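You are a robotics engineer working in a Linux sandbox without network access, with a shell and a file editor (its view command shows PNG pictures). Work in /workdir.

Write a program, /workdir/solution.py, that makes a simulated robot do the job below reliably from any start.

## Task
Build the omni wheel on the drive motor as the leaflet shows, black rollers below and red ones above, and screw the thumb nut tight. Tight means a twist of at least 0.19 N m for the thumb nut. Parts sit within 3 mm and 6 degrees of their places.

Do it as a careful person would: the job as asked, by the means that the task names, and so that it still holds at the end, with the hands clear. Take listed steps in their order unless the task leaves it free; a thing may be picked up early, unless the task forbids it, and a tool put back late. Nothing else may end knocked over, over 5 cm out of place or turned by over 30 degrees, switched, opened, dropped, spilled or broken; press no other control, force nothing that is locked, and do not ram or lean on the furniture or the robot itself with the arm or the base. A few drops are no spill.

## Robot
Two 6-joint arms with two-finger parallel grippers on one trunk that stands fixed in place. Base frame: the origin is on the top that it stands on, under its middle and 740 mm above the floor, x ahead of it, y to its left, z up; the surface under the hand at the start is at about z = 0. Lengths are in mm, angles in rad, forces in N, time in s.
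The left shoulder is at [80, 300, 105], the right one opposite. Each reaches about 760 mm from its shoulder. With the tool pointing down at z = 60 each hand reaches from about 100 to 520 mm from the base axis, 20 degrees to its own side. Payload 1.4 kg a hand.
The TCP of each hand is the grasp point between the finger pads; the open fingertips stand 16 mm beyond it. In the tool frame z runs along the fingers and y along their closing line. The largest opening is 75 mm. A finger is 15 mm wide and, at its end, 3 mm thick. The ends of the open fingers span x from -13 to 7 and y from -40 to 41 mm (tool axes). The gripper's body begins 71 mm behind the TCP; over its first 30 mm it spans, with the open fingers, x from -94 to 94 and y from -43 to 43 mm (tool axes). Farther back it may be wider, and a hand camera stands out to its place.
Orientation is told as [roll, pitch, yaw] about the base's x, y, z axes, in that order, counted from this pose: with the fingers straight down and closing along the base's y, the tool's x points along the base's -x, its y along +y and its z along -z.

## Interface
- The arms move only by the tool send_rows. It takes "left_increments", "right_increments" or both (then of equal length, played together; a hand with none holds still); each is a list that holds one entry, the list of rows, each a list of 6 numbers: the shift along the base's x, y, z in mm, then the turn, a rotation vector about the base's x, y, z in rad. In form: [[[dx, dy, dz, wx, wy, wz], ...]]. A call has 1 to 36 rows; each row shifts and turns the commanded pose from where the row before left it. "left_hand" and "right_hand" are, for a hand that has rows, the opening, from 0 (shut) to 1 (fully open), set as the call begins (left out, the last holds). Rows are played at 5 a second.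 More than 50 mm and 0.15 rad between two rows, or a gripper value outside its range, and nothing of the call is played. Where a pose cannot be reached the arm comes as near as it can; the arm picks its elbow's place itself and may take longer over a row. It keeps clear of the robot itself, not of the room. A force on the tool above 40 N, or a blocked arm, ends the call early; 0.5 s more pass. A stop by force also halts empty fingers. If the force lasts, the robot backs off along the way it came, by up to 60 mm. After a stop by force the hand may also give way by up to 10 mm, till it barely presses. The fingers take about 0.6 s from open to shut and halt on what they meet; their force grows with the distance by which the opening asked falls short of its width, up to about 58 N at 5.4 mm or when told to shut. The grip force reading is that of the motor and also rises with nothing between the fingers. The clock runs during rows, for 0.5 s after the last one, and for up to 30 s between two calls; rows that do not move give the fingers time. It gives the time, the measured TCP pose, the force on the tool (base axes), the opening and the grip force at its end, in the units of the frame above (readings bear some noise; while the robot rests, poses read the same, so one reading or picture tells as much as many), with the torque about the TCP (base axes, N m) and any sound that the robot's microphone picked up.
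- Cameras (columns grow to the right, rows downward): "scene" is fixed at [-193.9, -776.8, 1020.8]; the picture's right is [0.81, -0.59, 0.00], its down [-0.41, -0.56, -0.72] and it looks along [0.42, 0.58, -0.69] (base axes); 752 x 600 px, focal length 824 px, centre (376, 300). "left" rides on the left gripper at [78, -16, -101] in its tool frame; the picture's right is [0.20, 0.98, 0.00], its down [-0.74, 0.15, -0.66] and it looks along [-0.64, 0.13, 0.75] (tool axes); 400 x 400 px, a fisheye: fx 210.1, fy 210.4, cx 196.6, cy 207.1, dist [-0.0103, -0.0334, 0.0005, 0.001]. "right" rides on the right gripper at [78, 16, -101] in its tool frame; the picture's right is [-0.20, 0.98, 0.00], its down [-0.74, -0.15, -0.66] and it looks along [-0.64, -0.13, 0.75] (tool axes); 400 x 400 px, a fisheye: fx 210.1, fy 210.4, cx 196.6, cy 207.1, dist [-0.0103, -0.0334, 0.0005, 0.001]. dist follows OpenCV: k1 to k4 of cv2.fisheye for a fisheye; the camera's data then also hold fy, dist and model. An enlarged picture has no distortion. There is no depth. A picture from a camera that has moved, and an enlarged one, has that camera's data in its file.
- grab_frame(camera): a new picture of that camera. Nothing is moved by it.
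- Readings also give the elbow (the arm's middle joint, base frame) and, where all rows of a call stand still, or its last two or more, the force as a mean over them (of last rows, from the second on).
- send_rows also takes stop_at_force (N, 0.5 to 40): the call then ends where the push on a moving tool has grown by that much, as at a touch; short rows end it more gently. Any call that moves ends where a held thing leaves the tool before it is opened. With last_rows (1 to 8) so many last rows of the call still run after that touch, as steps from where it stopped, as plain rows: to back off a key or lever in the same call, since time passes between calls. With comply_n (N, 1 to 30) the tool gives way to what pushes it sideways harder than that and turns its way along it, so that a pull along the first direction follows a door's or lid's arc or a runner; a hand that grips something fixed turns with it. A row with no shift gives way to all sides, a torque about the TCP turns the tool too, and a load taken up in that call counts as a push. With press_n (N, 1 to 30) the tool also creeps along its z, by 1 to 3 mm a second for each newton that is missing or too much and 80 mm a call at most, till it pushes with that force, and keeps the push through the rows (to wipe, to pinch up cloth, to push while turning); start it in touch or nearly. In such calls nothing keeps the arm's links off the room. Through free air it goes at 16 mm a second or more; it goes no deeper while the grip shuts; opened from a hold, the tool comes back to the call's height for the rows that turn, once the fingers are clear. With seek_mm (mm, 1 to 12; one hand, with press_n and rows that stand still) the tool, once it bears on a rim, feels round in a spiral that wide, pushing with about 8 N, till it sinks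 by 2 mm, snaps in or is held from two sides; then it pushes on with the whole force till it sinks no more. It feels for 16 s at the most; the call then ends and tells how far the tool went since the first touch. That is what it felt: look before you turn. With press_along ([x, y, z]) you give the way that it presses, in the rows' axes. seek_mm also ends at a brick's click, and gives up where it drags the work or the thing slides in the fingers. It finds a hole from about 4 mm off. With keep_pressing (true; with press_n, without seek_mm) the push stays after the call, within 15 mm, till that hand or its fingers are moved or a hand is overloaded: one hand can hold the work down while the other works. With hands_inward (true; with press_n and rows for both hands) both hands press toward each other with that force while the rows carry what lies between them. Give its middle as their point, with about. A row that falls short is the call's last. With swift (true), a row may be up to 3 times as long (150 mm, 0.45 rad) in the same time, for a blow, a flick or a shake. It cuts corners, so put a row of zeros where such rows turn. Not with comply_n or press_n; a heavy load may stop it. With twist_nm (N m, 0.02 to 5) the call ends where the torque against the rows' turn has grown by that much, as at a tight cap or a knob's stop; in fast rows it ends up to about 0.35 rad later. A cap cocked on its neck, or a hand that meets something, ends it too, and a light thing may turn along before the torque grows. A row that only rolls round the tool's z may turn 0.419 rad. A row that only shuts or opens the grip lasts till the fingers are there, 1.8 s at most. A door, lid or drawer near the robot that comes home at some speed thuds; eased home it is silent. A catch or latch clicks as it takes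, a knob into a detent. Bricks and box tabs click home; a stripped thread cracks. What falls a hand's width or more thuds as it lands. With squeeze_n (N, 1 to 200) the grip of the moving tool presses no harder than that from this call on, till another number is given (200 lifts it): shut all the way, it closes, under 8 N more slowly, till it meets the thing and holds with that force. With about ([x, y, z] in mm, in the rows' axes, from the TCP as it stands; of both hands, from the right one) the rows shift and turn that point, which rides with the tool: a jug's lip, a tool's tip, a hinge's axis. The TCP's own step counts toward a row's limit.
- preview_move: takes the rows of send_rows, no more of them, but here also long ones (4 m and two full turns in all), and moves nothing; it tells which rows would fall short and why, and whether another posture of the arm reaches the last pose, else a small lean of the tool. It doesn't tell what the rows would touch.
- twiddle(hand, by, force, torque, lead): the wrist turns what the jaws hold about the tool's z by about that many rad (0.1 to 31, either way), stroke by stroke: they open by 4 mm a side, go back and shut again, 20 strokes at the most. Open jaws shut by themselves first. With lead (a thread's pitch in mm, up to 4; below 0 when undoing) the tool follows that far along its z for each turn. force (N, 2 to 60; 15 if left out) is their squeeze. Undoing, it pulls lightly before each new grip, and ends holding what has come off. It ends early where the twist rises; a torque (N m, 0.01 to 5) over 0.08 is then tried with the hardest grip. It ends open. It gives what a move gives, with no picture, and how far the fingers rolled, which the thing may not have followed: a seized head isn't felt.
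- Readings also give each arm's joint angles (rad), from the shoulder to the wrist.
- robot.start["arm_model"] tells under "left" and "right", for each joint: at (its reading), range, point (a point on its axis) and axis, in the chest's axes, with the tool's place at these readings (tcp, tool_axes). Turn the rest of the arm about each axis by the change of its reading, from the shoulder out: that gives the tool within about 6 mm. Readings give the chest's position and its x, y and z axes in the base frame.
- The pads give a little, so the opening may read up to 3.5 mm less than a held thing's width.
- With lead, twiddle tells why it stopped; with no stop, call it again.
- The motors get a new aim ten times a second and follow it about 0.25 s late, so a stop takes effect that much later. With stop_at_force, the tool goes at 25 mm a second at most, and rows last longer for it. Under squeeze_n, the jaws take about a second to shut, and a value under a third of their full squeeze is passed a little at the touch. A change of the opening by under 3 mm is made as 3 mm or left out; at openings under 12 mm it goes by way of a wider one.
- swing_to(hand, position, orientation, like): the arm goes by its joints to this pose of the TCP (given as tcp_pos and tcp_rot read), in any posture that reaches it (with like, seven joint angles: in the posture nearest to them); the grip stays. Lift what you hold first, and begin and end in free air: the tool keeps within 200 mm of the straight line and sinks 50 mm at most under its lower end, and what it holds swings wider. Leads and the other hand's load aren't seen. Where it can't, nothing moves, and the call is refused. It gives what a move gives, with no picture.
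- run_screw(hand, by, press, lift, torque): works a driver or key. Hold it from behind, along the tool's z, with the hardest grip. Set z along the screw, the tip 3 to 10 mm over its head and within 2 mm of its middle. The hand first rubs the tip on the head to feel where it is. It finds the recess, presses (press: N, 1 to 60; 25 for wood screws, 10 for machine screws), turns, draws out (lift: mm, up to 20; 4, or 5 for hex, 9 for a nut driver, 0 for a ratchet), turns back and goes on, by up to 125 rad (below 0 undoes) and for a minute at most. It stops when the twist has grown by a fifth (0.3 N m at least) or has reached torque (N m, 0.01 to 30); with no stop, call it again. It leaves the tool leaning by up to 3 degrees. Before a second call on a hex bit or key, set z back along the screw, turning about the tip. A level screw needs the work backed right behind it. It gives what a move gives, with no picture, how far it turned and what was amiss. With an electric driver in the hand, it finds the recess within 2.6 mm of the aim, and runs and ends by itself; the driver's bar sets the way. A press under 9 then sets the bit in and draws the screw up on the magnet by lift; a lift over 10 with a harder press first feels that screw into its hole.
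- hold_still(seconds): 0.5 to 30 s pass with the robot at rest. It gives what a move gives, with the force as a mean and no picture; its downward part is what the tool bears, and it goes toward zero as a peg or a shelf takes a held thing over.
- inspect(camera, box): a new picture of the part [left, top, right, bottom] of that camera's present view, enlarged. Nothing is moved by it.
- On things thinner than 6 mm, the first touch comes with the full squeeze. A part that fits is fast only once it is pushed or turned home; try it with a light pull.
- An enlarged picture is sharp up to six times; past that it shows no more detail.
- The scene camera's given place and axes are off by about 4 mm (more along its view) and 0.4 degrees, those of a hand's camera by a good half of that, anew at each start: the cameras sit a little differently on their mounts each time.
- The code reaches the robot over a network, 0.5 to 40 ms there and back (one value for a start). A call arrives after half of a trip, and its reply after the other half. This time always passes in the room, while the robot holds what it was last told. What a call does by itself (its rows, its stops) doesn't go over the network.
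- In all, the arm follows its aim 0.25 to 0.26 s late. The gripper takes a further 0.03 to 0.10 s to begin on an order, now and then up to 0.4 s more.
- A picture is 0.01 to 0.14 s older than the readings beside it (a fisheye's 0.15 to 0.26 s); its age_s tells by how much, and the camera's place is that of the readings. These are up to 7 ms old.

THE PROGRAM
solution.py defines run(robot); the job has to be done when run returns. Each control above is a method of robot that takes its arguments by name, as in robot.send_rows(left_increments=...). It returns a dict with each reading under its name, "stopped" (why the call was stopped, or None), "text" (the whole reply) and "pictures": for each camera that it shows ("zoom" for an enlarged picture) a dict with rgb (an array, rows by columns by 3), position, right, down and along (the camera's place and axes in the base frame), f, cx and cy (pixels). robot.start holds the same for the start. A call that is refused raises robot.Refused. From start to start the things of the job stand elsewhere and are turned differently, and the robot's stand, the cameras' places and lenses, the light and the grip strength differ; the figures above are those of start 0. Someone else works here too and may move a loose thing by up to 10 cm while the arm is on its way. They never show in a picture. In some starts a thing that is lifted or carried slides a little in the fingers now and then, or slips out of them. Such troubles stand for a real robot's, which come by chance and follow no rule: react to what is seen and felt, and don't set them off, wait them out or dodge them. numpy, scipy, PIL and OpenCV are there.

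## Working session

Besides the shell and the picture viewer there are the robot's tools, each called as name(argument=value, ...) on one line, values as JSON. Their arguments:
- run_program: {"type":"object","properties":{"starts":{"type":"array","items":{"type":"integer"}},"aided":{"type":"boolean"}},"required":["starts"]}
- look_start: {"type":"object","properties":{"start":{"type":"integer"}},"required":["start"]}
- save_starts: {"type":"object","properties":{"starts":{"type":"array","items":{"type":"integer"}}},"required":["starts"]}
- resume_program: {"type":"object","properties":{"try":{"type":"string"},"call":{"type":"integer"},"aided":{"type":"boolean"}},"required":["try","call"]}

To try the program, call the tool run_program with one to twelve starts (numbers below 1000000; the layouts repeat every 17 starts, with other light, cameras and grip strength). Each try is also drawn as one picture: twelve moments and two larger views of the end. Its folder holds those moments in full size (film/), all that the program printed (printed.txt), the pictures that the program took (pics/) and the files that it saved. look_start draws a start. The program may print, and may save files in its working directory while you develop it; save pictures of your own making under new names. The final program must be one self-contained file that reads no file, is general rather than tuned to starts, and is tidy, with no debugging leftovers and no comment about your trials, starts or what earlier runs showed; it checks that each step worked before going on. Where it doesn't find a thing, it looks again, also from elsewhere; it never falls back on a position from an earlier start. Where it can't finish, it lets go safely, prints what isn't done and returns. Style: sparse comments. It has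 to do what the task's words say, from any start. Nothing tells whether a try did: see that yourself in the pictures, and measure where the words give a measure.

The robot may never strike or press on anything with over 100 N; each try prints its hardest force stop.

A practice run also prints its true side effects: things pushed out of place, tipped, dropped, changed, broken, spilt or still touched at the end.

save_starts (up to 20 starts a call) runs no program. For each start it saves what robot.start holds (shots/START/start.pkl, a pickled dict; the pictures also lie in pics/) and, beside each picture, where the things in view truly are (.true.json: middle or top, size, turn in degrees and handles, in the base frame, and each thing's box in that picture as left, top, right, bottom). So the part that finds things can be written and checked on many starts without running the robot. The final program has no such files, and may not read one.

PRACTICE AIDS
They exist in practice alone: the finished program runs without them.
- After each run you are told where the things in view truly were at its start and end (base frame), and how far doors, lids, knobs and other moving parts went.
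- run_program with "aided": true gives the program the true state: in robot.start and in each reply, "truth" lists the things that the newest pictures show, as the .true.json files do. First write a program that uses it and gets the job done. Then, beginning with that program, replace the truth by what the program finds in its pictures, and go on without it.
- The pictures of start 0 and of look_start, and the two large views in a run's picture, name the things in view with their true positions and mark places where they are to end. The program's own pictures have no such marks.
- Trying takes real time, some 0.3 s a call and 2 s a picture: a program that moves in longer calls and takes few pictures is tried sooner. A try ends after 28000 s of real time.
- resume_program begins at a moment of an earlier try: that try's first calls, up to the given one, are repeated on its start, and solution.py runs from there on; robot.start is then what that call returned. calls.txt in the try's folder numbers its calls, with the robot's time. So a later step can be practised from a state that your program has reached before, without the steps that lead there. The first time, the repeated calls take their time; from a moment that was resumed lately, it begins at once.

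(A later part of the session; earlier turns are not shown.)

run_program(starts=[0,12], aided=true)

```text
start 0: the program ran to its end; ended at 134 s after 112 calls; force stops 0; side effects: ow lower is still touched; picture: runs/013_start0/film.png
truly, at the start (base frame, mm): drive motor middle [306.0, -49.0, 72.0], turned -79.0 degrees; white star plate middle [257.0, 181.0, 20.0], turned -108.0 degrees; blue star plate middle [344.0, 416.0, 14.0], turned -60.0 degrees; yellow star plate middle [432.0, 213.0, 18.0], turned -110.0 degrees; black roller middle [356.0, -203.0, 22.0], turned -117.0 degrees; black roller middle [359.0, -306.0, 22.0], turned -117.0 degrees; black roller middle [445.0, -249.0, 22.0], turned -117.0 degrees; black roller middle [448.0, -352.0, 22.0], turned -117.0 degrees; red roller middle [315.0, -283.0, 22.0], turned -117.0 degrees; red roller middle [400.0, -226.0, 22.0], turned -117.0 degrees; red roller middle [403.0, -329.0, 22.0], turned -117.0 degrees; red roller middle [489.0, -272.0, 22.0], turned -117.0 degrees; thumb nut middle [477.0, 35.0, 8.0], turned -148.0 degrees; roller rack middle [402.0, -278.0, 13.0], turned -117.0 degrees; round block middle [397.0, 352.0, 7.0], turned -115.0 degrees; round block middle [432.0, 213.0, 7.0], turned -110.0 degrees
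truly, at the end (base frame, mm): drive motor middle [306.0, -49.0, 72.0], turned -79.0 degrees; white star plate middle [303.0, -43.0, 154.0], turned -80.0 degrees; blue star plate middle [344.0, 416.0, 14.0], turned -60.0 degrees; yellow star plate middle [432.0, 213.0, 18.0], turned -110.0 degrees; black roller middle [356.0, -203.0, 22.0], turned -117.0 degrees; black roller middle [359.0, -306.0, 22.0], turned -117.0 degrees; black roller middle [445.0, -249.0, 22.0], turned -117.0 degrees; black roller middle [448.0, -352.0, 22.0], turned -117.0 degrees; red roller middle [315.0, -283.0, 22.0], turned -117.0 degrees; red roller middle [400.0, -226.0, 22.0], turned -117.0 degrees; red roller middle [403.0, -329.0, 22.0], turned -117.0 degrees; red roller middle [489.0, -272.0, 22.0], turned -117.0 degrees; thumb nut middle [477.0, 35.0, 8.0], turned -148.0 degrees; roller rack middle [402.0, -278.0, 13.0], turned -117.0 degrees; round block middle [278.0, 194.0, 7.0], turned -117.0 degrees; wheel leaflet middle [673.0, 13.0, 133.0], turned -93.0 degrees

start 12: the program ran to its end; ended at 139 s after 114 calls; force stops 0; side effects: ow lower is still touched; picture: runs/013_start12/film.png
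truly, at the start (base frame, mm): drive motor middle [346.0, -3.0, 72.0], turned 58.0 degrees; white star plate middle [330.0, 167.0, 19.0], turned -92.0 degrees; blue star plate middle [306.0, 385.0, 24.0], turned -6.0 degrees; yellow star plate middle [470.0, 249.0, 18.0], turned -97.0 degrees; black roller middle [316.0, -188.0, 22.0], turned -107.0 degrees; black roller middle [337.0, -289.0, 22.0], turned -107.0 degrees; black roller middle [411.0, -217.0, 22.0], turned -107.0 degrees; black roller middle [433.0, -318.0, 22.0], turned -107.0 degrees; red roller middle [290.0, -274.0, 22.0], turned -107.0 degrees; red roller middle [364.0, -203.0, 22.0], turned -107.0 degrees; red roller middle [385.0, -303.0, 22.0], turned -107.0 degrees; red roller middle [459.0, -232.0, 22.0], turned -107.0 degrees; thumb nut middle [497.0, 109.0, 8.0], turned 38.0 degrees; roller rack middle [375.0, -253.0, 13.0], turned -107.0 degrees; round block middle [470.0, 249.0, 7.0], turned -97.0 degrees; round block middle [341.0, 198.0, 7.0], turned -82.0 degrees
truly, at the end (base frame, mm): drive motor middle [346.0, -3.0, 72.0], turned 58.0 degrees; white star plate middle [339.0, 2.0, 154.0], turned -32.0 degrees; blue star plate middle [306.0, 385.0, 24.0], turned -6.0 degrees; yellow star plate middle [470.0, 249.0, 18.0], turned -97.0 degrees; black roller middle [316.0, -188.0, 22.0], turned -107.0 degrees; black roller middle [337.0, -289.0, 22.0], turned -107.0 degrees; black roller middle [411.0, -217.0, 22.0], turned -107.0 degrees; black roller middle [433.0, -318.0, 22.0], turned -107.0 degrees; red roller middle [290.0, -274.0, 22.0], turned -107.0 degrees; red roller middle [364.0, -203.0, 22.0], turned -107.0 degrees; red roller middle [385.0, -303.0, 22.0],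 turned -107.0 degrees; red roller middle [459.0, -232.0, 22.0], turned -107.0 degrees; thumb nut middle [497.0, 109.0, 8.0], turned 38.0 degrees; roller rack middle [375.0, -253.0, 13.0], turned -107.0 degrees; round block middle [342.0, 198.0, 7.0], turned -81.0 degrees; wheel leaflet middle [671.0, -133.0, 133.0], turned -84.0 degrees
```

```bash
cd /workdir; ls runs dev dev/src dev/exp; wc -l dev/src/*.py
```

```text
dev:
build.py
c1.py
d1.py
exp
f1.py
geo.py
kin.py
lib.py
m1.py
mont.py
old_kin.py
p1.py
p2.py
show.py
src
t1.py
t2.py
t3.py
t4.py
t5.py
t6.py
t7.py

dev/exp:
common.py
dbg.py
e1.py
e2.py
e3.py
e4.py
e5.py
e6.py
e7.py
e8.py

dev/src:
a_base.py
b_shapes.py
c_fit.py
d_kin.py
e_robot.py
f_plan.py

runs:
002_start1
003_start10
003_start16
003_start4
003_start7
004_start1
005_start13
005_start16
005_start5
006_start16
006_start5
007_start16
007_start5
008_start3
009_start15
009_start9
010_start15
011_start11
011_start2
011_start7
012_start0
012_start9
013_start0
013_start12
   83 dev/src/a_base.py
  198 dev/src/b_shapes.py
  257 dev/src/c_fit.py
   62 dev/src/d_kin.py
  142 dev/src/e_robot.py
  126 dev/src/f_plan.py
  868 total
```

```bash
cd /workdir/dev; cat src/a_base.py src/b_shapes.py src/c_fit.py
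```

```text
"""Builds the omni wheel on the drive motor: white plate, black rollers, blue plate, red rollers, yellow plate, nut."""
import functools
import itertools

import cv2
import numpy as np
from scipy import ndimage
from scipy.spatial import ConvexHull, cKDTree
from scipy.spatial.transform import Rotation

DEG = np.pi / 180
UP = np.array([0.0, 0.0, 1.0])
DOWN = np.diag([-1.0, 1.0, -1.0])


# ---------------------------------------------------------------- poses

def unit(v):
    v = np.asarray(v, float)
    return v / np.maximum(np.linalg.norm(v, axis=-1, keepdims=True), 1e-12)


def rot(v):
    return cv2.Rodrigues(np.array(v, float))[0]


def rotvec(R):
    return Rotation.from_matrix(R).as_rotvec()


def pose(p=(0, 0, 0), R=None):
    T = np.eye(4)
    T[:3, 3] = p
    if R is not None:
        T[:3, :3] = R
    return T


def upright(p, yaw=0.0):
    return pose(p, rot([0, 0, yaw]))


def inv(T):
    return pose(-T[:3, :3].T @ T[:3, 3], T[:3, :3].T)


def apply(T, P):
    return np.asarray(P, float) @ T[:3, :3].T + T[:3, 3]


def shifted(T, d):
    return pose(T[:3, 3] + d, T[:3, :3])


def nudged(T, x):
    return pose(T[:3, 3] + x[:3], rot(x[3:]) @ T[:3, :3])


def offset(A, B):
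    """The shift and the turn that lead from pose B to pose A."""
    return np.r_[A[:3, 3] - B[:3, 3], rotvec(A[:3, :3] @ B[:3, :3].T)]


def yaw_of(T):
    return np.arctan2(T[1, 0] - T[0, 1], T[0, 0] + T[1, 1])


def tilt_of(T):
    return np.arccos(np.clip(T[2, 2], -1, 1))


def wrap(a, period=2 * np.pi):
    return (a + period / 2) % period - period / 2


def turn_between(a, b):
    axis = np.cross(a, b)
    return rot(unit(axis) * np.arctan2(np.linalg.norm(axis), np.dot(a, b)))


def norm(v):
    return np.linalg.norm(v, axis=-1)


# ---------------------------------------------------------------- shapes

class Solid:
    """A convex piece, with its outward planes and its edges cut into short lengths."""

    def __init__(self, points, colour=None, drawn=True):
        points = np.asarray(points, float)
        hull = ConvexHull(points)
        self.colour, self.points = colour, points[hull.vertices]
        self.planes = np.unique(hull.equations.round(5), axis=0)
        self.middle = (points.min(0) + points.max(0)) / 2
        self.radius = norm(points - self.middle).max()
        self.triangles = points[hull.simplices]
        self.edges = []
        if not drawn:
            return
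        normals = hull.equations[:, :3]
        for i, (corners, others) in enumerate(zip(hull.simplices, hull.neighbors)):
            for k, j in enumerate(others):
                if j > i and normals[i] @ normals[j] < 0.99999:
                    a, b = points[np.delete(corners, k)]
                    n = int(np.ceil(norm(b - a) / 2.0))
                    self.edges += [[a + (b - a) * (m + 0.5) / n, (b - a) / n, normals[i], normals[j]]
                                   for m in range(n)]

    def outside(self, P):
        """How far points lie outside (a lower bound), negative within."""
        return (P @ self.planes[:, :3].T + self.planes[:, 3]).max(-1)

    def blocks(self, eye, P):
        ray = P - eye
        t = np.clip((ray @ (self.middle - eye)) / (ray * ray).sum(1), 0, 1)
        near = np.flatnonzero(norm(eye + t[:, None] * ray - self.middle) < self.radius)
        hit = np.zeros(len(P), bool)
        slope = ray[near] @ self.planes[:, :3].T
        slope[np.abs(slope) < 1e-9] = 1e-9
        t = -(self.planes[:, :3] @ eye + self.planes[:, 3]) / slope
        enter = np.where(slope < 0, t, 0).max(1, initial=0)
        hit[near] = enter < np.where(slope > 0, t, 1).min(1, initial=1)
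        return hit


class Shape:
    """A union of convex pieces; only the edges that lie on its surface are kept."""

    def __init__(self, solids):
        self.solids = solids
        edges = np.array([e for s in solids for e in s.edges]).reshape(-1, 4, 3)
        colour = np.array([s.colour for s in solids for _ in s.edges], object)
        p, n1, n2 = edges[:, 0], edges[:, 2], edges[:, 3]
        split = unit(n1 - n2)
        a, b = (self.outside(p + 0.25 * unit(n + k * split)) < 0 for n, k in ((n1, 3), (n2, -3)))
        a, b = a | (self.outside(p + 0.2 * (n1 - 0.5 * n2)) < 0), b | (self.outside(p + 0.2 * (n2 - 0.5 * n1)) < 0)
        sharp = (n1 * n2).sum(1) < 0.85
        keep = (self.outside(p + 0.1 * unit(n1 + n2)) > 0) & ~(sharp & (a | b))
        self.p, self.t, self.n1, self.n2 = edges[keep].transpose(1, 0, 2)
        self.sharp, self.colour = sharp[keep], colour[keep]
        self.points = np.concatenate([s.points for s in solids])

    def outside(self, P):
        return np.min([s.outside(P) for s in self.solids], 0)

    def blocks(self, eye, P):
        return np.any([s.blocks(eye, P) for s in self.solids], 0)

    @functools.lru_cache(None)
    def skin(self, step):
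        """Points about a step apart on the surface."""
        found = []
        for corners in np.concatenate([s.triangles for s in self.solids]):
            n = int(norm(corners - np.roll(corners, 1, 0)).max() / step * 1.3) + 1
            i, j = np.triu_indices(n + 1)
            found.append(np.c_[i, j - i, n - j] @ corners / n)
        P = np.concatenate(found)
        return P[np.unique((P / step).round().astype(int), axis=0, return_index=True)[1]]


def ring(r, z, n=40):
    a = np.arange(n) * 2 * np.pi / n
    return np.c_[r * np.cos(a), r * np.sin(a), np.full(n, z)]


def lathe(profile, n=40):
    return np.concatenate([ring(r, z, n) for r, z in profile])


def prism(outline, z0, z1, yaw=0.0):
    return apply(upright([0, 0, 0], yaw), [[x, y, z] for x, y in outline for z in (z0, z1)])


def box(x0, x1, y0, y1, z0, z1):
    return np.array(list(itertools.product((x0, x1), (y0, y1), (z0, z1))), float)


def rounded_box(hx, hy, z0, z1, r):
    a = np.linspace(0, np.pi / 2, 5)
    cap = np.array([[np.cos(u) * np.cos(v), np.sin(u) * np.cos(v), np.sin(v)] for u in a for v in a])
    corner = r * np.unique(cap.round(9), axis=0) + [hx - r, hy - r, (z1 - z0) / 2 - r]
    return np.concatenate([corner * s for s in box(-1, 1, -1, 1, -1, 1)]) + [0, 0, (z0 + z1) / 2]


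HOLE, HUB, SEAT_RADIUS = 8.3, 17.0, 46.0
QUARTERS = np.arange(4) * np.pi / 2


def hub(z0, z1, colour):
    a = np.linspace(-np.pi / 4, np.pi / 4, 11)
    outline = [(HOLE, -HOLE), (HOLE, HOLE)] + list(zip(HUB * np.cos(a), HUB * np.sin(a)))
    return [Solid(prism(outline, z0, z1, q), colour) for q in QUARTERS]


def star(z0, z1, yaw, colour, notched):
    """Four arms with wedge-shaped heads; at yaw 0 they lie on the diagonals."""
    rim = [(52.4, 21), (52.4, 26.5), (48.5, 33.9), (41, 41), (21, 21)]
    spoke = [(13, -6.5), (13, 6.5), (38, 6.5), (38, -6.5)]
    pieces = []
    for q in QUARTERS + yaw:
        pieces.append(prism(spoke, z0, z1, q + np.pi / 4))
        for flip in (1, -1):
            half = [prism(rim, z0, z1 - 6 if notched else z1)]
            if notched:
                half += [prism([(51.6, 27.7), (48.5, 33.9), (41, 41), (27.7, 27.7)], z1 - 6, z1),
                         np.r_[prism([(21, 21), (41.3, 21), (41.3, 27.7), (27.7, 27.7)], z1 - 6, z1),
                               box(42, 43, 21, 27.7, z1 - 6, z1 - 1.8)],
                         np.r_[box(50.6, 52.4, 21, 26.5, z1 - 6, z1), box(49, 50, 21, 26.5, z1 - 6, z1 - 1.8)]]
            pieces += [apply(upright([0, 0, 0], q), h if flip > 0 else h[:, [1, 0, 2]]) for h in half]
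    return [Solid(p, colour) for p in pieces]


def roller(colour):
    x = np.linspace(-20, 20, 11)
    barrel = lathe(zip(13.5 - 4.0 * (x / 20) ** 2, x), 32)
    pin = lathe([(2.5, -26.5), (2.5, 26.5)], 16)
    return Shape([Solid(barrel[:, [2, 0, 1]], colour), Solid(pin[:, [2, 0, 1]], "steel")])


COLLAR_TOP, SQUARE_TOP, SHAFT_TOP = 80.0, 126.5, 143.0


def motor():
    square = np.r_[box(-8, 8, -8, 8, 79, 122.8), box(-5.9, 5.9, -5.9, 5.9, SQUARE_TOP, SQUARE_TOP)]
    return Shape([Solid(rounded_box(65, 60, 0, 8, 1.4), "grey"),
                  Solid(rounded_box(30, 30, 8, 54, 4.2), "black"),
                  Solid(rounded_box(30.2, 30.2, 48, 65.5, 5), "steel"),
                  Solid(lathe([(16.8, 65), (16.8, 79.3)]), "steel"),
                  Solid(square, "steel"),
                  Solid(lathe([(4.7, SQUARE_TOP), (4.7, 140), (4, SHAFT_TOP)], 24), "steel")])


def nut():
    a = np.linspace(0, np.pi / 4, 6)
    wedge = [(r * np.cos(u), r * np.sin(u)) for r, angles in ((17.8, a), (5.6, a[[0, -1]])) for u in angles]
    return Shape([Solid(prism(wedge, 4, 16, k * np.pi / 4), "brass") for k in range(8)])


def rack():
    posts = [box(x + e - 2.5, x + e + 2.5, y - 7, y + 7, 4, 26) for x, y in RACK_SEATS for e in (-24, 24)]
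    return Shape([Solid(box(-85, 85, -98, 98, 0, 4), "grey")] + [Solid(p, "grey", False) for p in posts])


def finger():
    """The finger on the +y side with the hand shut, in the tool's frame."""
    cuts = [np.r_[box(x0, x1, y0, y0 + 0.8, z, z), box(x0 + 0.9, x1 - 1.1, y1, y1, z, z)] for z, x0, x1, y0, y1 in (
        (16, -5.4, 5, 0, 2.9), (14.8, -6.4, 6, 0, 3.2), (0.6, -19.2, 6.7, 0, 5.1), (-20, -36, 8.1, 1.1, 8.9),
        (-32, -50, 9.5, 1.3, 14), (-48, -88, 11, 1.5, 21), (-58, -94, 12, 1.5, 22))]
    return Shape([Solid(np.r_[a, b], "black", a[0, 2] > 0) for a, b in zip(cuts, cuts[1:])])


def palm():
    return Shape([Solid(p, None, False) for p in (box(-94, 6, -43, 43, -90, -68), box(-94, -30, -25, 25, -68, -58),
                                                  lathe([(32, -90), (32, -200)], 12) - [44, 0, 0])])


def fittings():
    """The hand camera on its bracket, and the box opposite."""
    bracket = np.r_[box(70, 85, -24, 24, -125, -110), box(-20, -5, -8, 8, -175, -160)]
    return Shape([Solid(p, None, False) for p in (box(61, 95, -33, 33, -125, -85), bracket,
                                                  box(-112, -70, -20, 20, -135, -90))])


RACK_SEATS = list(itertools.product((-45, 45), (-75, -25, 25, 75)))
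FINGER, PALM, FITTINGS = finger(), palm(), fittings()
SHAPES = {
    "white": Shape(hub(0, 12, "white") + star(0, 12, 0, "white", True)),
    "blue": Shape(hub(0, 28, "blue") + star(0, 7, 0, "blue", False) + star(16, 28, np.pi / 4, "blue", True)),
    "yellow": Shape(hub(0, 7, "yellow") + star(0, 7, np.pi / 4, "yellow", False)),
    "black": roller("black"),
    "red": roller("red"),
    "nut": nut(),
    "motor": motor(),
    "rack": rack(),
    "block": Shape([Solid(lathe([(30, 0), (30, 14)]), "wood")]),
    "leaflet": Shape([Solid([(x, y, z) for x in (-210, 210) for y, z in ((-97, 0), (45, 268), (97, 0))], "white")]),
    "mast": Shape([Solid(lathe([(52, 0), (52, 65)], 12), None, False),
                   Solid(np.r_[ring(24, 60, 8), ring(24, 540, 8) - [165, 0, 0]], None, False)]),
}


# ---------------------------------------------------------------- pictures and model fitting

def ramp(x, a, b):
    return np.clip((x - a) / (b - a), 0, 1)


def tint_of(rgb):
    """The camera's colour cast and brightness, from the green table top."""
    level = np.log(rgb[::3, ::3].reshape(-1, 3) + 8.0)
    red, green, blue = level.T
    table = (2 * green - red - blue > 0.2) & (green > np.maximum(red, blue) + 0.04) & (green > 3.9)
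    return np.median(level[table], 0) + [0.16, 0, 0.13] if table.sum() > 50 else np.full(3, 5.0)


def likeness(rgb, tint, name):
    """How well pixels suit a colour, from 0 to 1."""
    level = np.log(rgb + 8.0) - tint
    u, w, bright = level[..., 0] - level[..., 1], level[..., 2] - level[..., 1], level.max(-1)
    if name == "blue":
        return ramp(w - u, 0.25, 0.5) * ramp(w, 0.1, 0.25)
    if name in ("yellow", "brass"):
        return ramp(w, -0.42, -0.62) * ramp(u, 0.65, 0.45) * ramp(u, -0.05, 0.08)
    if name == "red":
        return ramp(u, 0.4, 0.7) * ramp(w, -0.5, -0.3)
    if name == "wood":
        return ramp(np.hypot(u - 0.22, w + 0.32), 0.24, 0.14) * ramp(bright, -0.5, -0.2)
    if name == "green":
        return ramp(u + w, -0.12, -0.22) * ramp(np.abs(u - w), 0.3, 0.18)
    if name == "black":
        return ramp(bright, -0.45, -0.75) * ramp(np.hypot(u, w), 0.3, 0.18)
    if name == "steel":
        return ramp(np.hypot(u, w), 0.4, 0.25)
    neutral = ramp(np.hypot(u, w), 0.18, 0.1)
    return neutral * ramp(bright, -0.25, 0.15) if name == "white" else neutral


class View:
    """A picture with its camera; T takes the camera's axes (right, down, along) into the base frame."""

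    def __init__(self, data, tint=None, T=None):
        self.rgb = np.ascontiguousarray(data["rgb"])
        self.tint = tint_of(self.rgb) if tint is None else tint
        axes = np.array([data["right"], data["down"], data["along"]], float).T
        self.T = pose(data["position"], rot(rotvec(axes))) if T is None else T
        self.f = np.array([data["f"], data.get("fy", data["f"])], float)
        self.c = np.array([data["cx"], data["cy"]], float) - 0.5
        self.k = np.array(data["dist"], float) if data.get("model") == "fisheye" else None
        self.size = np.array(self.rgb.shape[1::-1])
        self.smooth = cv2.GaussianBlur(self.rgb.astype(np.float32), (0, 0), 0.7)

    @property
    def eye(self):
        return self.T[:3, 3]

    def project(self, P):
        d = (np.asarray(P, float) - self.eye) @ self.T[:3, :3]
        if self.k is None:
            return d[..., :2] / np.maximum(d[..., 2:], 1e-3) * self.f + self.c
        r = np.maximum(norm(d[..., :2]), 1e-9)
        a = np.minimum(np.arctan2(r, d[..., 2]), 1.4)
        a = a * np.polyval(np.r_[self.k[::-1], 1], a * a)
        return d[..., :2] * (a / r)[..., None] * self.f + self.c

    def rays(self, uv):
        d = (np.asarray(uv, float) - self.c) / self.f
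        if self.k is not None:
            r = np.maximum(norm(d), 1e-9)
            a = np.minimum(r, 1.2)
            for _ in range(6):
                a = np.minimum(r / np.polyval(np.r_[self.k[::-1], 1], a * a), 1.4)
            d = d * (np.tan(a) / r)[..., None]
        return unit(np.concatenate([d, np.ones_like(d[..., :1])], -1)) @ self.T[:3, :3].T

    def on_level(self, uv, z):
        d = self.rays(uv)
        return self.eye + d * ((z - self.eye[2]) / np.minimum(d[..., 2], -1e-3))[..., None]

    def inside(self, uv, margin=2):
        ok = ((uv >= margin) & (uv <= self.size - 1 - margin)).all(-1)
        return ok if self.k is None else ok & (norm(uv - self.c) < 1.02 * self.f[0] - margin)

    def sample(self, uv):
        flat = np.clip(uv, -9, 9999).reshape(-1, uv.shape[-2], 2).astype(np.float32)
        out = cv2.remap(self.smooth, flat, None, cv2.INTER_LINEAR, borderMode=cv2.BORDER_REPLICATE)
        return out.reshape(uv.shape[:-1] + (3,))

    def shows(self, P, colour):
        """How well the picture suits a colour at these points; 0 outside it."""
        uv = self.project(P)
        return likeness(self.sample(uv), self.tint, colour) * self.inside(uv)


def visible_edges(view, items, blockers=(), limit=500):
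    """Points on the visible edges of the (shape, pose) items: place, direction, outward side, outline, colour."""
    found = []
    for shape, T in items:
        eye = apply(inv(T), view.eye)
        to_eye = unit(eye - shape.p)
        f1, f2 = (to_eye * shape.n1).sum(1), (to_eye * shape.n2).sum(1)
        outline = f1 * f2 < 0
        k = outline | (shape.sharp & (f1 > 0.08) & (f2 > 0.08))
        R = T[:3, :3]
        found.append((apply(T, shape.p[k]), shape.t[k] @ R.T, unit(shape.n1[k] + shape.n2[k]) @ R.T,
                      outline[k], shape.colour[k]))
    p, t, out, outline, colour = (np.concatenate(x) for x in zip(*found))
    uv = view.project(p)
    length = np.minimum(norm(view.project(p + t) - uv), 50) * view.inside(uv, 3)
    step = max(length.sum() / (2 * limit), 2.0)
    k = np.flatnonzero(np.diff(np.floor(np.cumsum(length) / step), prepend=0) > 0)
    for shape, T in list(items) + list(blockers):
        if len(k):
            k = k[~shape.blocks(apply(inv(T), view.eye), apply(inv(T), p[k] + 0.15 * out[k]))]
    return p[k], unit(t[k]), out[k], outline[k], colour[k]


class Probe:
    """Search lines across the model's edges in one view, with the picture's edge strength along them."""

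    def __init__(self, view, items, blockers, reach, limit):
        self.view = view
        self.p, t, out, self.outline, self.colour = visible_edges(view, items, blockers, limit)
        if len(self.p) < 4:
            self.p = self.p[:0]
            return
        self.uv = view.project(self.p)
        along = unit(view.project(self.p + 0.1 * t) - self.uv)
        n = np.c_[-along[:, 1], along[:, 0]]
        self.n = n * np.where(((view.project(self.p + 0.1 * out) - self.uv) * n).sum(1) < 0, -1, 1)[:, None]
        steps = np.arange(-reach - 3, reach + 4)
        line = self.uv[:, None] + steps[None, :, None] * self.n[:, None]
        rgb = sum(view.sample(line + s * along[:, None]) for s in (-1.3, 0, 1.3)) / 3
        level = np.log(rgb + 14)
        change = level[:, 2:] - level[:, :-2]
        grey = change.mean(2, keepdims=True)
        slope = np.sqrt(grey[..., 0] ** 2 + 2 * ((change - grey) ** 2).sum(2))
        left, mid, right = slope[:, 1:-3], slope[:, 2:-2], slope[:, 3:-1]
        peak = (mid > left) & (mid >= right) & view.inside(line[:, 3:-3])
        self.at = steps[3:-3] + np.clip(0.5 * (left - right) / np.minimum(left - 2 * mid + right, -1e-9), -0.5, 0.5)
        height = mid - 0.5 * np.minimum(slope[:, :-4], slope[:, 4:])
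        self.strength = peak * np.clip((height - 0.025) / 0.09, 0, 1)
        for name in set(self.colour):
            k = self.colour == name
            like = likeness(rgb[k], view.tint, name)
            inner = np.maximum(like[:, :-6], like[:, 1:-5])
            outer = np.minimum(like[:, 5:-1], like[:, 6:])
            if name == "white":
                inner = np.maximum(inner, 0.6 * likeness(rgb[k], view.tint, "grey")[:, 1:-5])
            self.strength[k] *= inner * np.where(self.outline[k, None], 1 - 0.5 * outer, 0.2 + 0.5 * outer)

    def match(self, points, sigma):
        """For each line: how far along it the likely edge lies from the point, and how sure that is."""
        gap = self.at - ((self.view.project(points) - self.uv) * self.n).sum(1)[:, None]
        w = self.strength * np.exp(-0.5 * (gap / sigma) ** 2)
        total = w.sum(1)
        return (w * gap).sum(1) / (total + 1e-9), total / (total + 0.25)


class Fit:
    def __init__(self, T, score, count, info):
        self.T, self.score, self.count, self.info = T, score, count, info


def fit(views, parts, T, prior=None, blockers=(), reaches=(16, 8, 4), limit=400):
    """Moves the rigid set of (shape, pose) parts from pose T till its edges lie on those of the pictures.

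    prior is (pose, 6 x 6 information matrix) for shift and turn in the frame of the fit.
    """
    home, stiffness = prior or (T, np.diag([1 / 30.0 ** 2] * 3 + [1 / 0.3 ** 2] * 3))
    score, count, H = 0.0, 0, stiffness
    for reach in reaches:
        probes = [Probe(v, [(s, T @ L) for s, L in parts], blockers, reach, limit) for v in views]
        probes = [(p, apply(inv(T), p.p)) for p in probes if len(p.p)]
        if not probes:
            return Fit(T, 0.0, 0, stiffness)
        for sigma in np.maximum(reach * np.array([0.55, 0.45, 0.35, 0.27, 0.2, 0.2]), 0.8):
            H, g = stiffness.copy(), stiffness @ offset(home, T)
            for probe, local in probes:
                P = apply(T, local)
                gap, w = probe.match(P, sigma)
                uv = probe.view.project(P)
                J = np.stack([((probe.view.project(P + 0.05 * e) - uv) * probe.n).sum(1) / 0.05 for e in np.eye(3)], 1)
                J = np.c_[J, np.cross(P - T[:3, 3], J)]
                w = w / (10 * sigma ** 2)
                H += J.T @ (J * w[:, None])
                g += J.T @ (w * gap)
            T = nudged(T, np.linalg.solve(H, g))
        sure = np.concatenate([probe.match(apply(T, local), 1.0)[1] for probe, local in probes])
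        score, count = sure.mean() / 0.8, len(sure)
    return Fit(T, score, count, H)



# ---------------------------------------------------------------- searching a picture

CELL = 2.5
SEARCH = {  # colour, height of the outline over the table, over the part's origin, yaws to try
    "white": ("white", 15, 10, np.arange(0, 90, 7.5)),
    "blue": ("blue", 26, 22, np.arange(0, 90, 7.5)),
    "yellow": ("yellow", 19, 6, np.arange(0, 90, 7.5)),
    "black": ("black", 21, 0, np.arange(0, 180, 15)),
    "red": ("red", 21, 0, np.arange(0, 180, 15)),
    "nut": ("brass", 11, 11, [0]),
    "block": ("wood", 12, 12, [0]),
    "motor": ("grey", 6, 6, np.arange(0, 180, 7.5)),
}


@functools.lru_cache(None)
def stencils(name):
    """The thing's outline from above at each yaw: positive within, negative in a band around it."""
    shape, made = SHAPES[name], []
    n = int(norm(shape.points[:, :2]).max() / CELL) + 7
    for yaw in SEARCH[name][3]:
        mask = np.zeros((2 * n + 1, 2 * n + 1), np.uint8)
        for solid in shape.solids:
            if solid.colour != "steel":
                xy = apply(upright([0, 0, 0], yaw * DEG), solid.points)[:, 1::-1] / CELL + n
                cv2.fillConvexPoly(mask, cv2.convexHull((16 * xy).round().astype(np.int32)), 1, shift=4)
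        within, around = ndimage.distance_transform_edt(mask), ndimage.distance_transform_edt(1 - mask)
        within, around = (within > 1) & (within < 9), (around > 1) & (around < 6)
        made.append((within / within.sum() - around / around.sum()).astype(np.float32))
    return made


def hunt(view, name, middle=(300, 0), reach=650, count=4):
    """Rough poses at which the picture, laid out on the table, looks like the thing; the best first."""
    colour, z, lift, yaws = SEARCH[name]
    steps = np.arange(-reach - 90, reach + 90, CELL)
    P = np.stack(np.meshgrid(middle[0] + steps, middle[1] + steps, [z], indexing="ij"), -1)[:, :, 0]
    like = view.shows(P, colour)
    if name == "motor":
        like = np.maximum(like, 0.6) * (1 - view.shows(P, "green"))
    scores = np.array([cv2.filter2D(like.astype(np.float32), -1, k) for k in stencils(name)])
    best = scores.max(0) * (norm(P[..., :2] - middle[:2]) < reach)
    peaks = np.argwhere((best == ndimage.maximum_filter(best, 13)) & (best > 0.2))
    peaks = sorted(map(tuple, peaks), key=lambda ij: -best[ij])[:count]
    return [upright(P[i, j] - lift * UP, yaws[scores[:, i, j].argmax()] * DEG) for i, j in peaks]


def spread(mm, degrees):
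    """An information matrix for a pose that is known to about so much."""
    return np.diag(1 / np.r_[np.broadcast_to(mm, 3), np.broadcast_to(degrees, 3) * DEG] ** 2)


def lock_on(view, name, T, blockers=(), riders=()):
    """Fits a thing from a rough pose, trying the turns that look alike."""
    parts = [(SHAPES[name], np.eye(4)), *riders]
    wide = np.clip(9 * norm(view.project(T[:3, 3] + view.T[:3, 0]) - view.project(T[:3, 3])), 4, 24)
    reaches = np.geomspace(wide, 3, 3).round().astype(int)
    far = norm(T[:3, 3] - view.eye) > 550
    known = spread([15, 15, 6 if far else 12], [8, 8, 20] if name in ("white", "blue") or not far else [1, 1, 20])
    starts = {"blue": (0, 22.5, 45, 67.5), "motor": (0, 90), "red": (0, 40, -40), "black": (0, 40, -40)}
    homes = [T @ upright([0, 0, 0], a * DEG) for a in starts.get(name, [0])]
    best = max((fit([view], parts, H, (H, known), blockers, reaches, 200) for H in homes), key=lambda f: f.score)
    return fit([view], parts, best.T, (pose(best.T[:3, 3] * [1, 1, 0] + T[2, 3] * UP, best.T[:3, :3]), known),
               blockers, reaches[1:])
```

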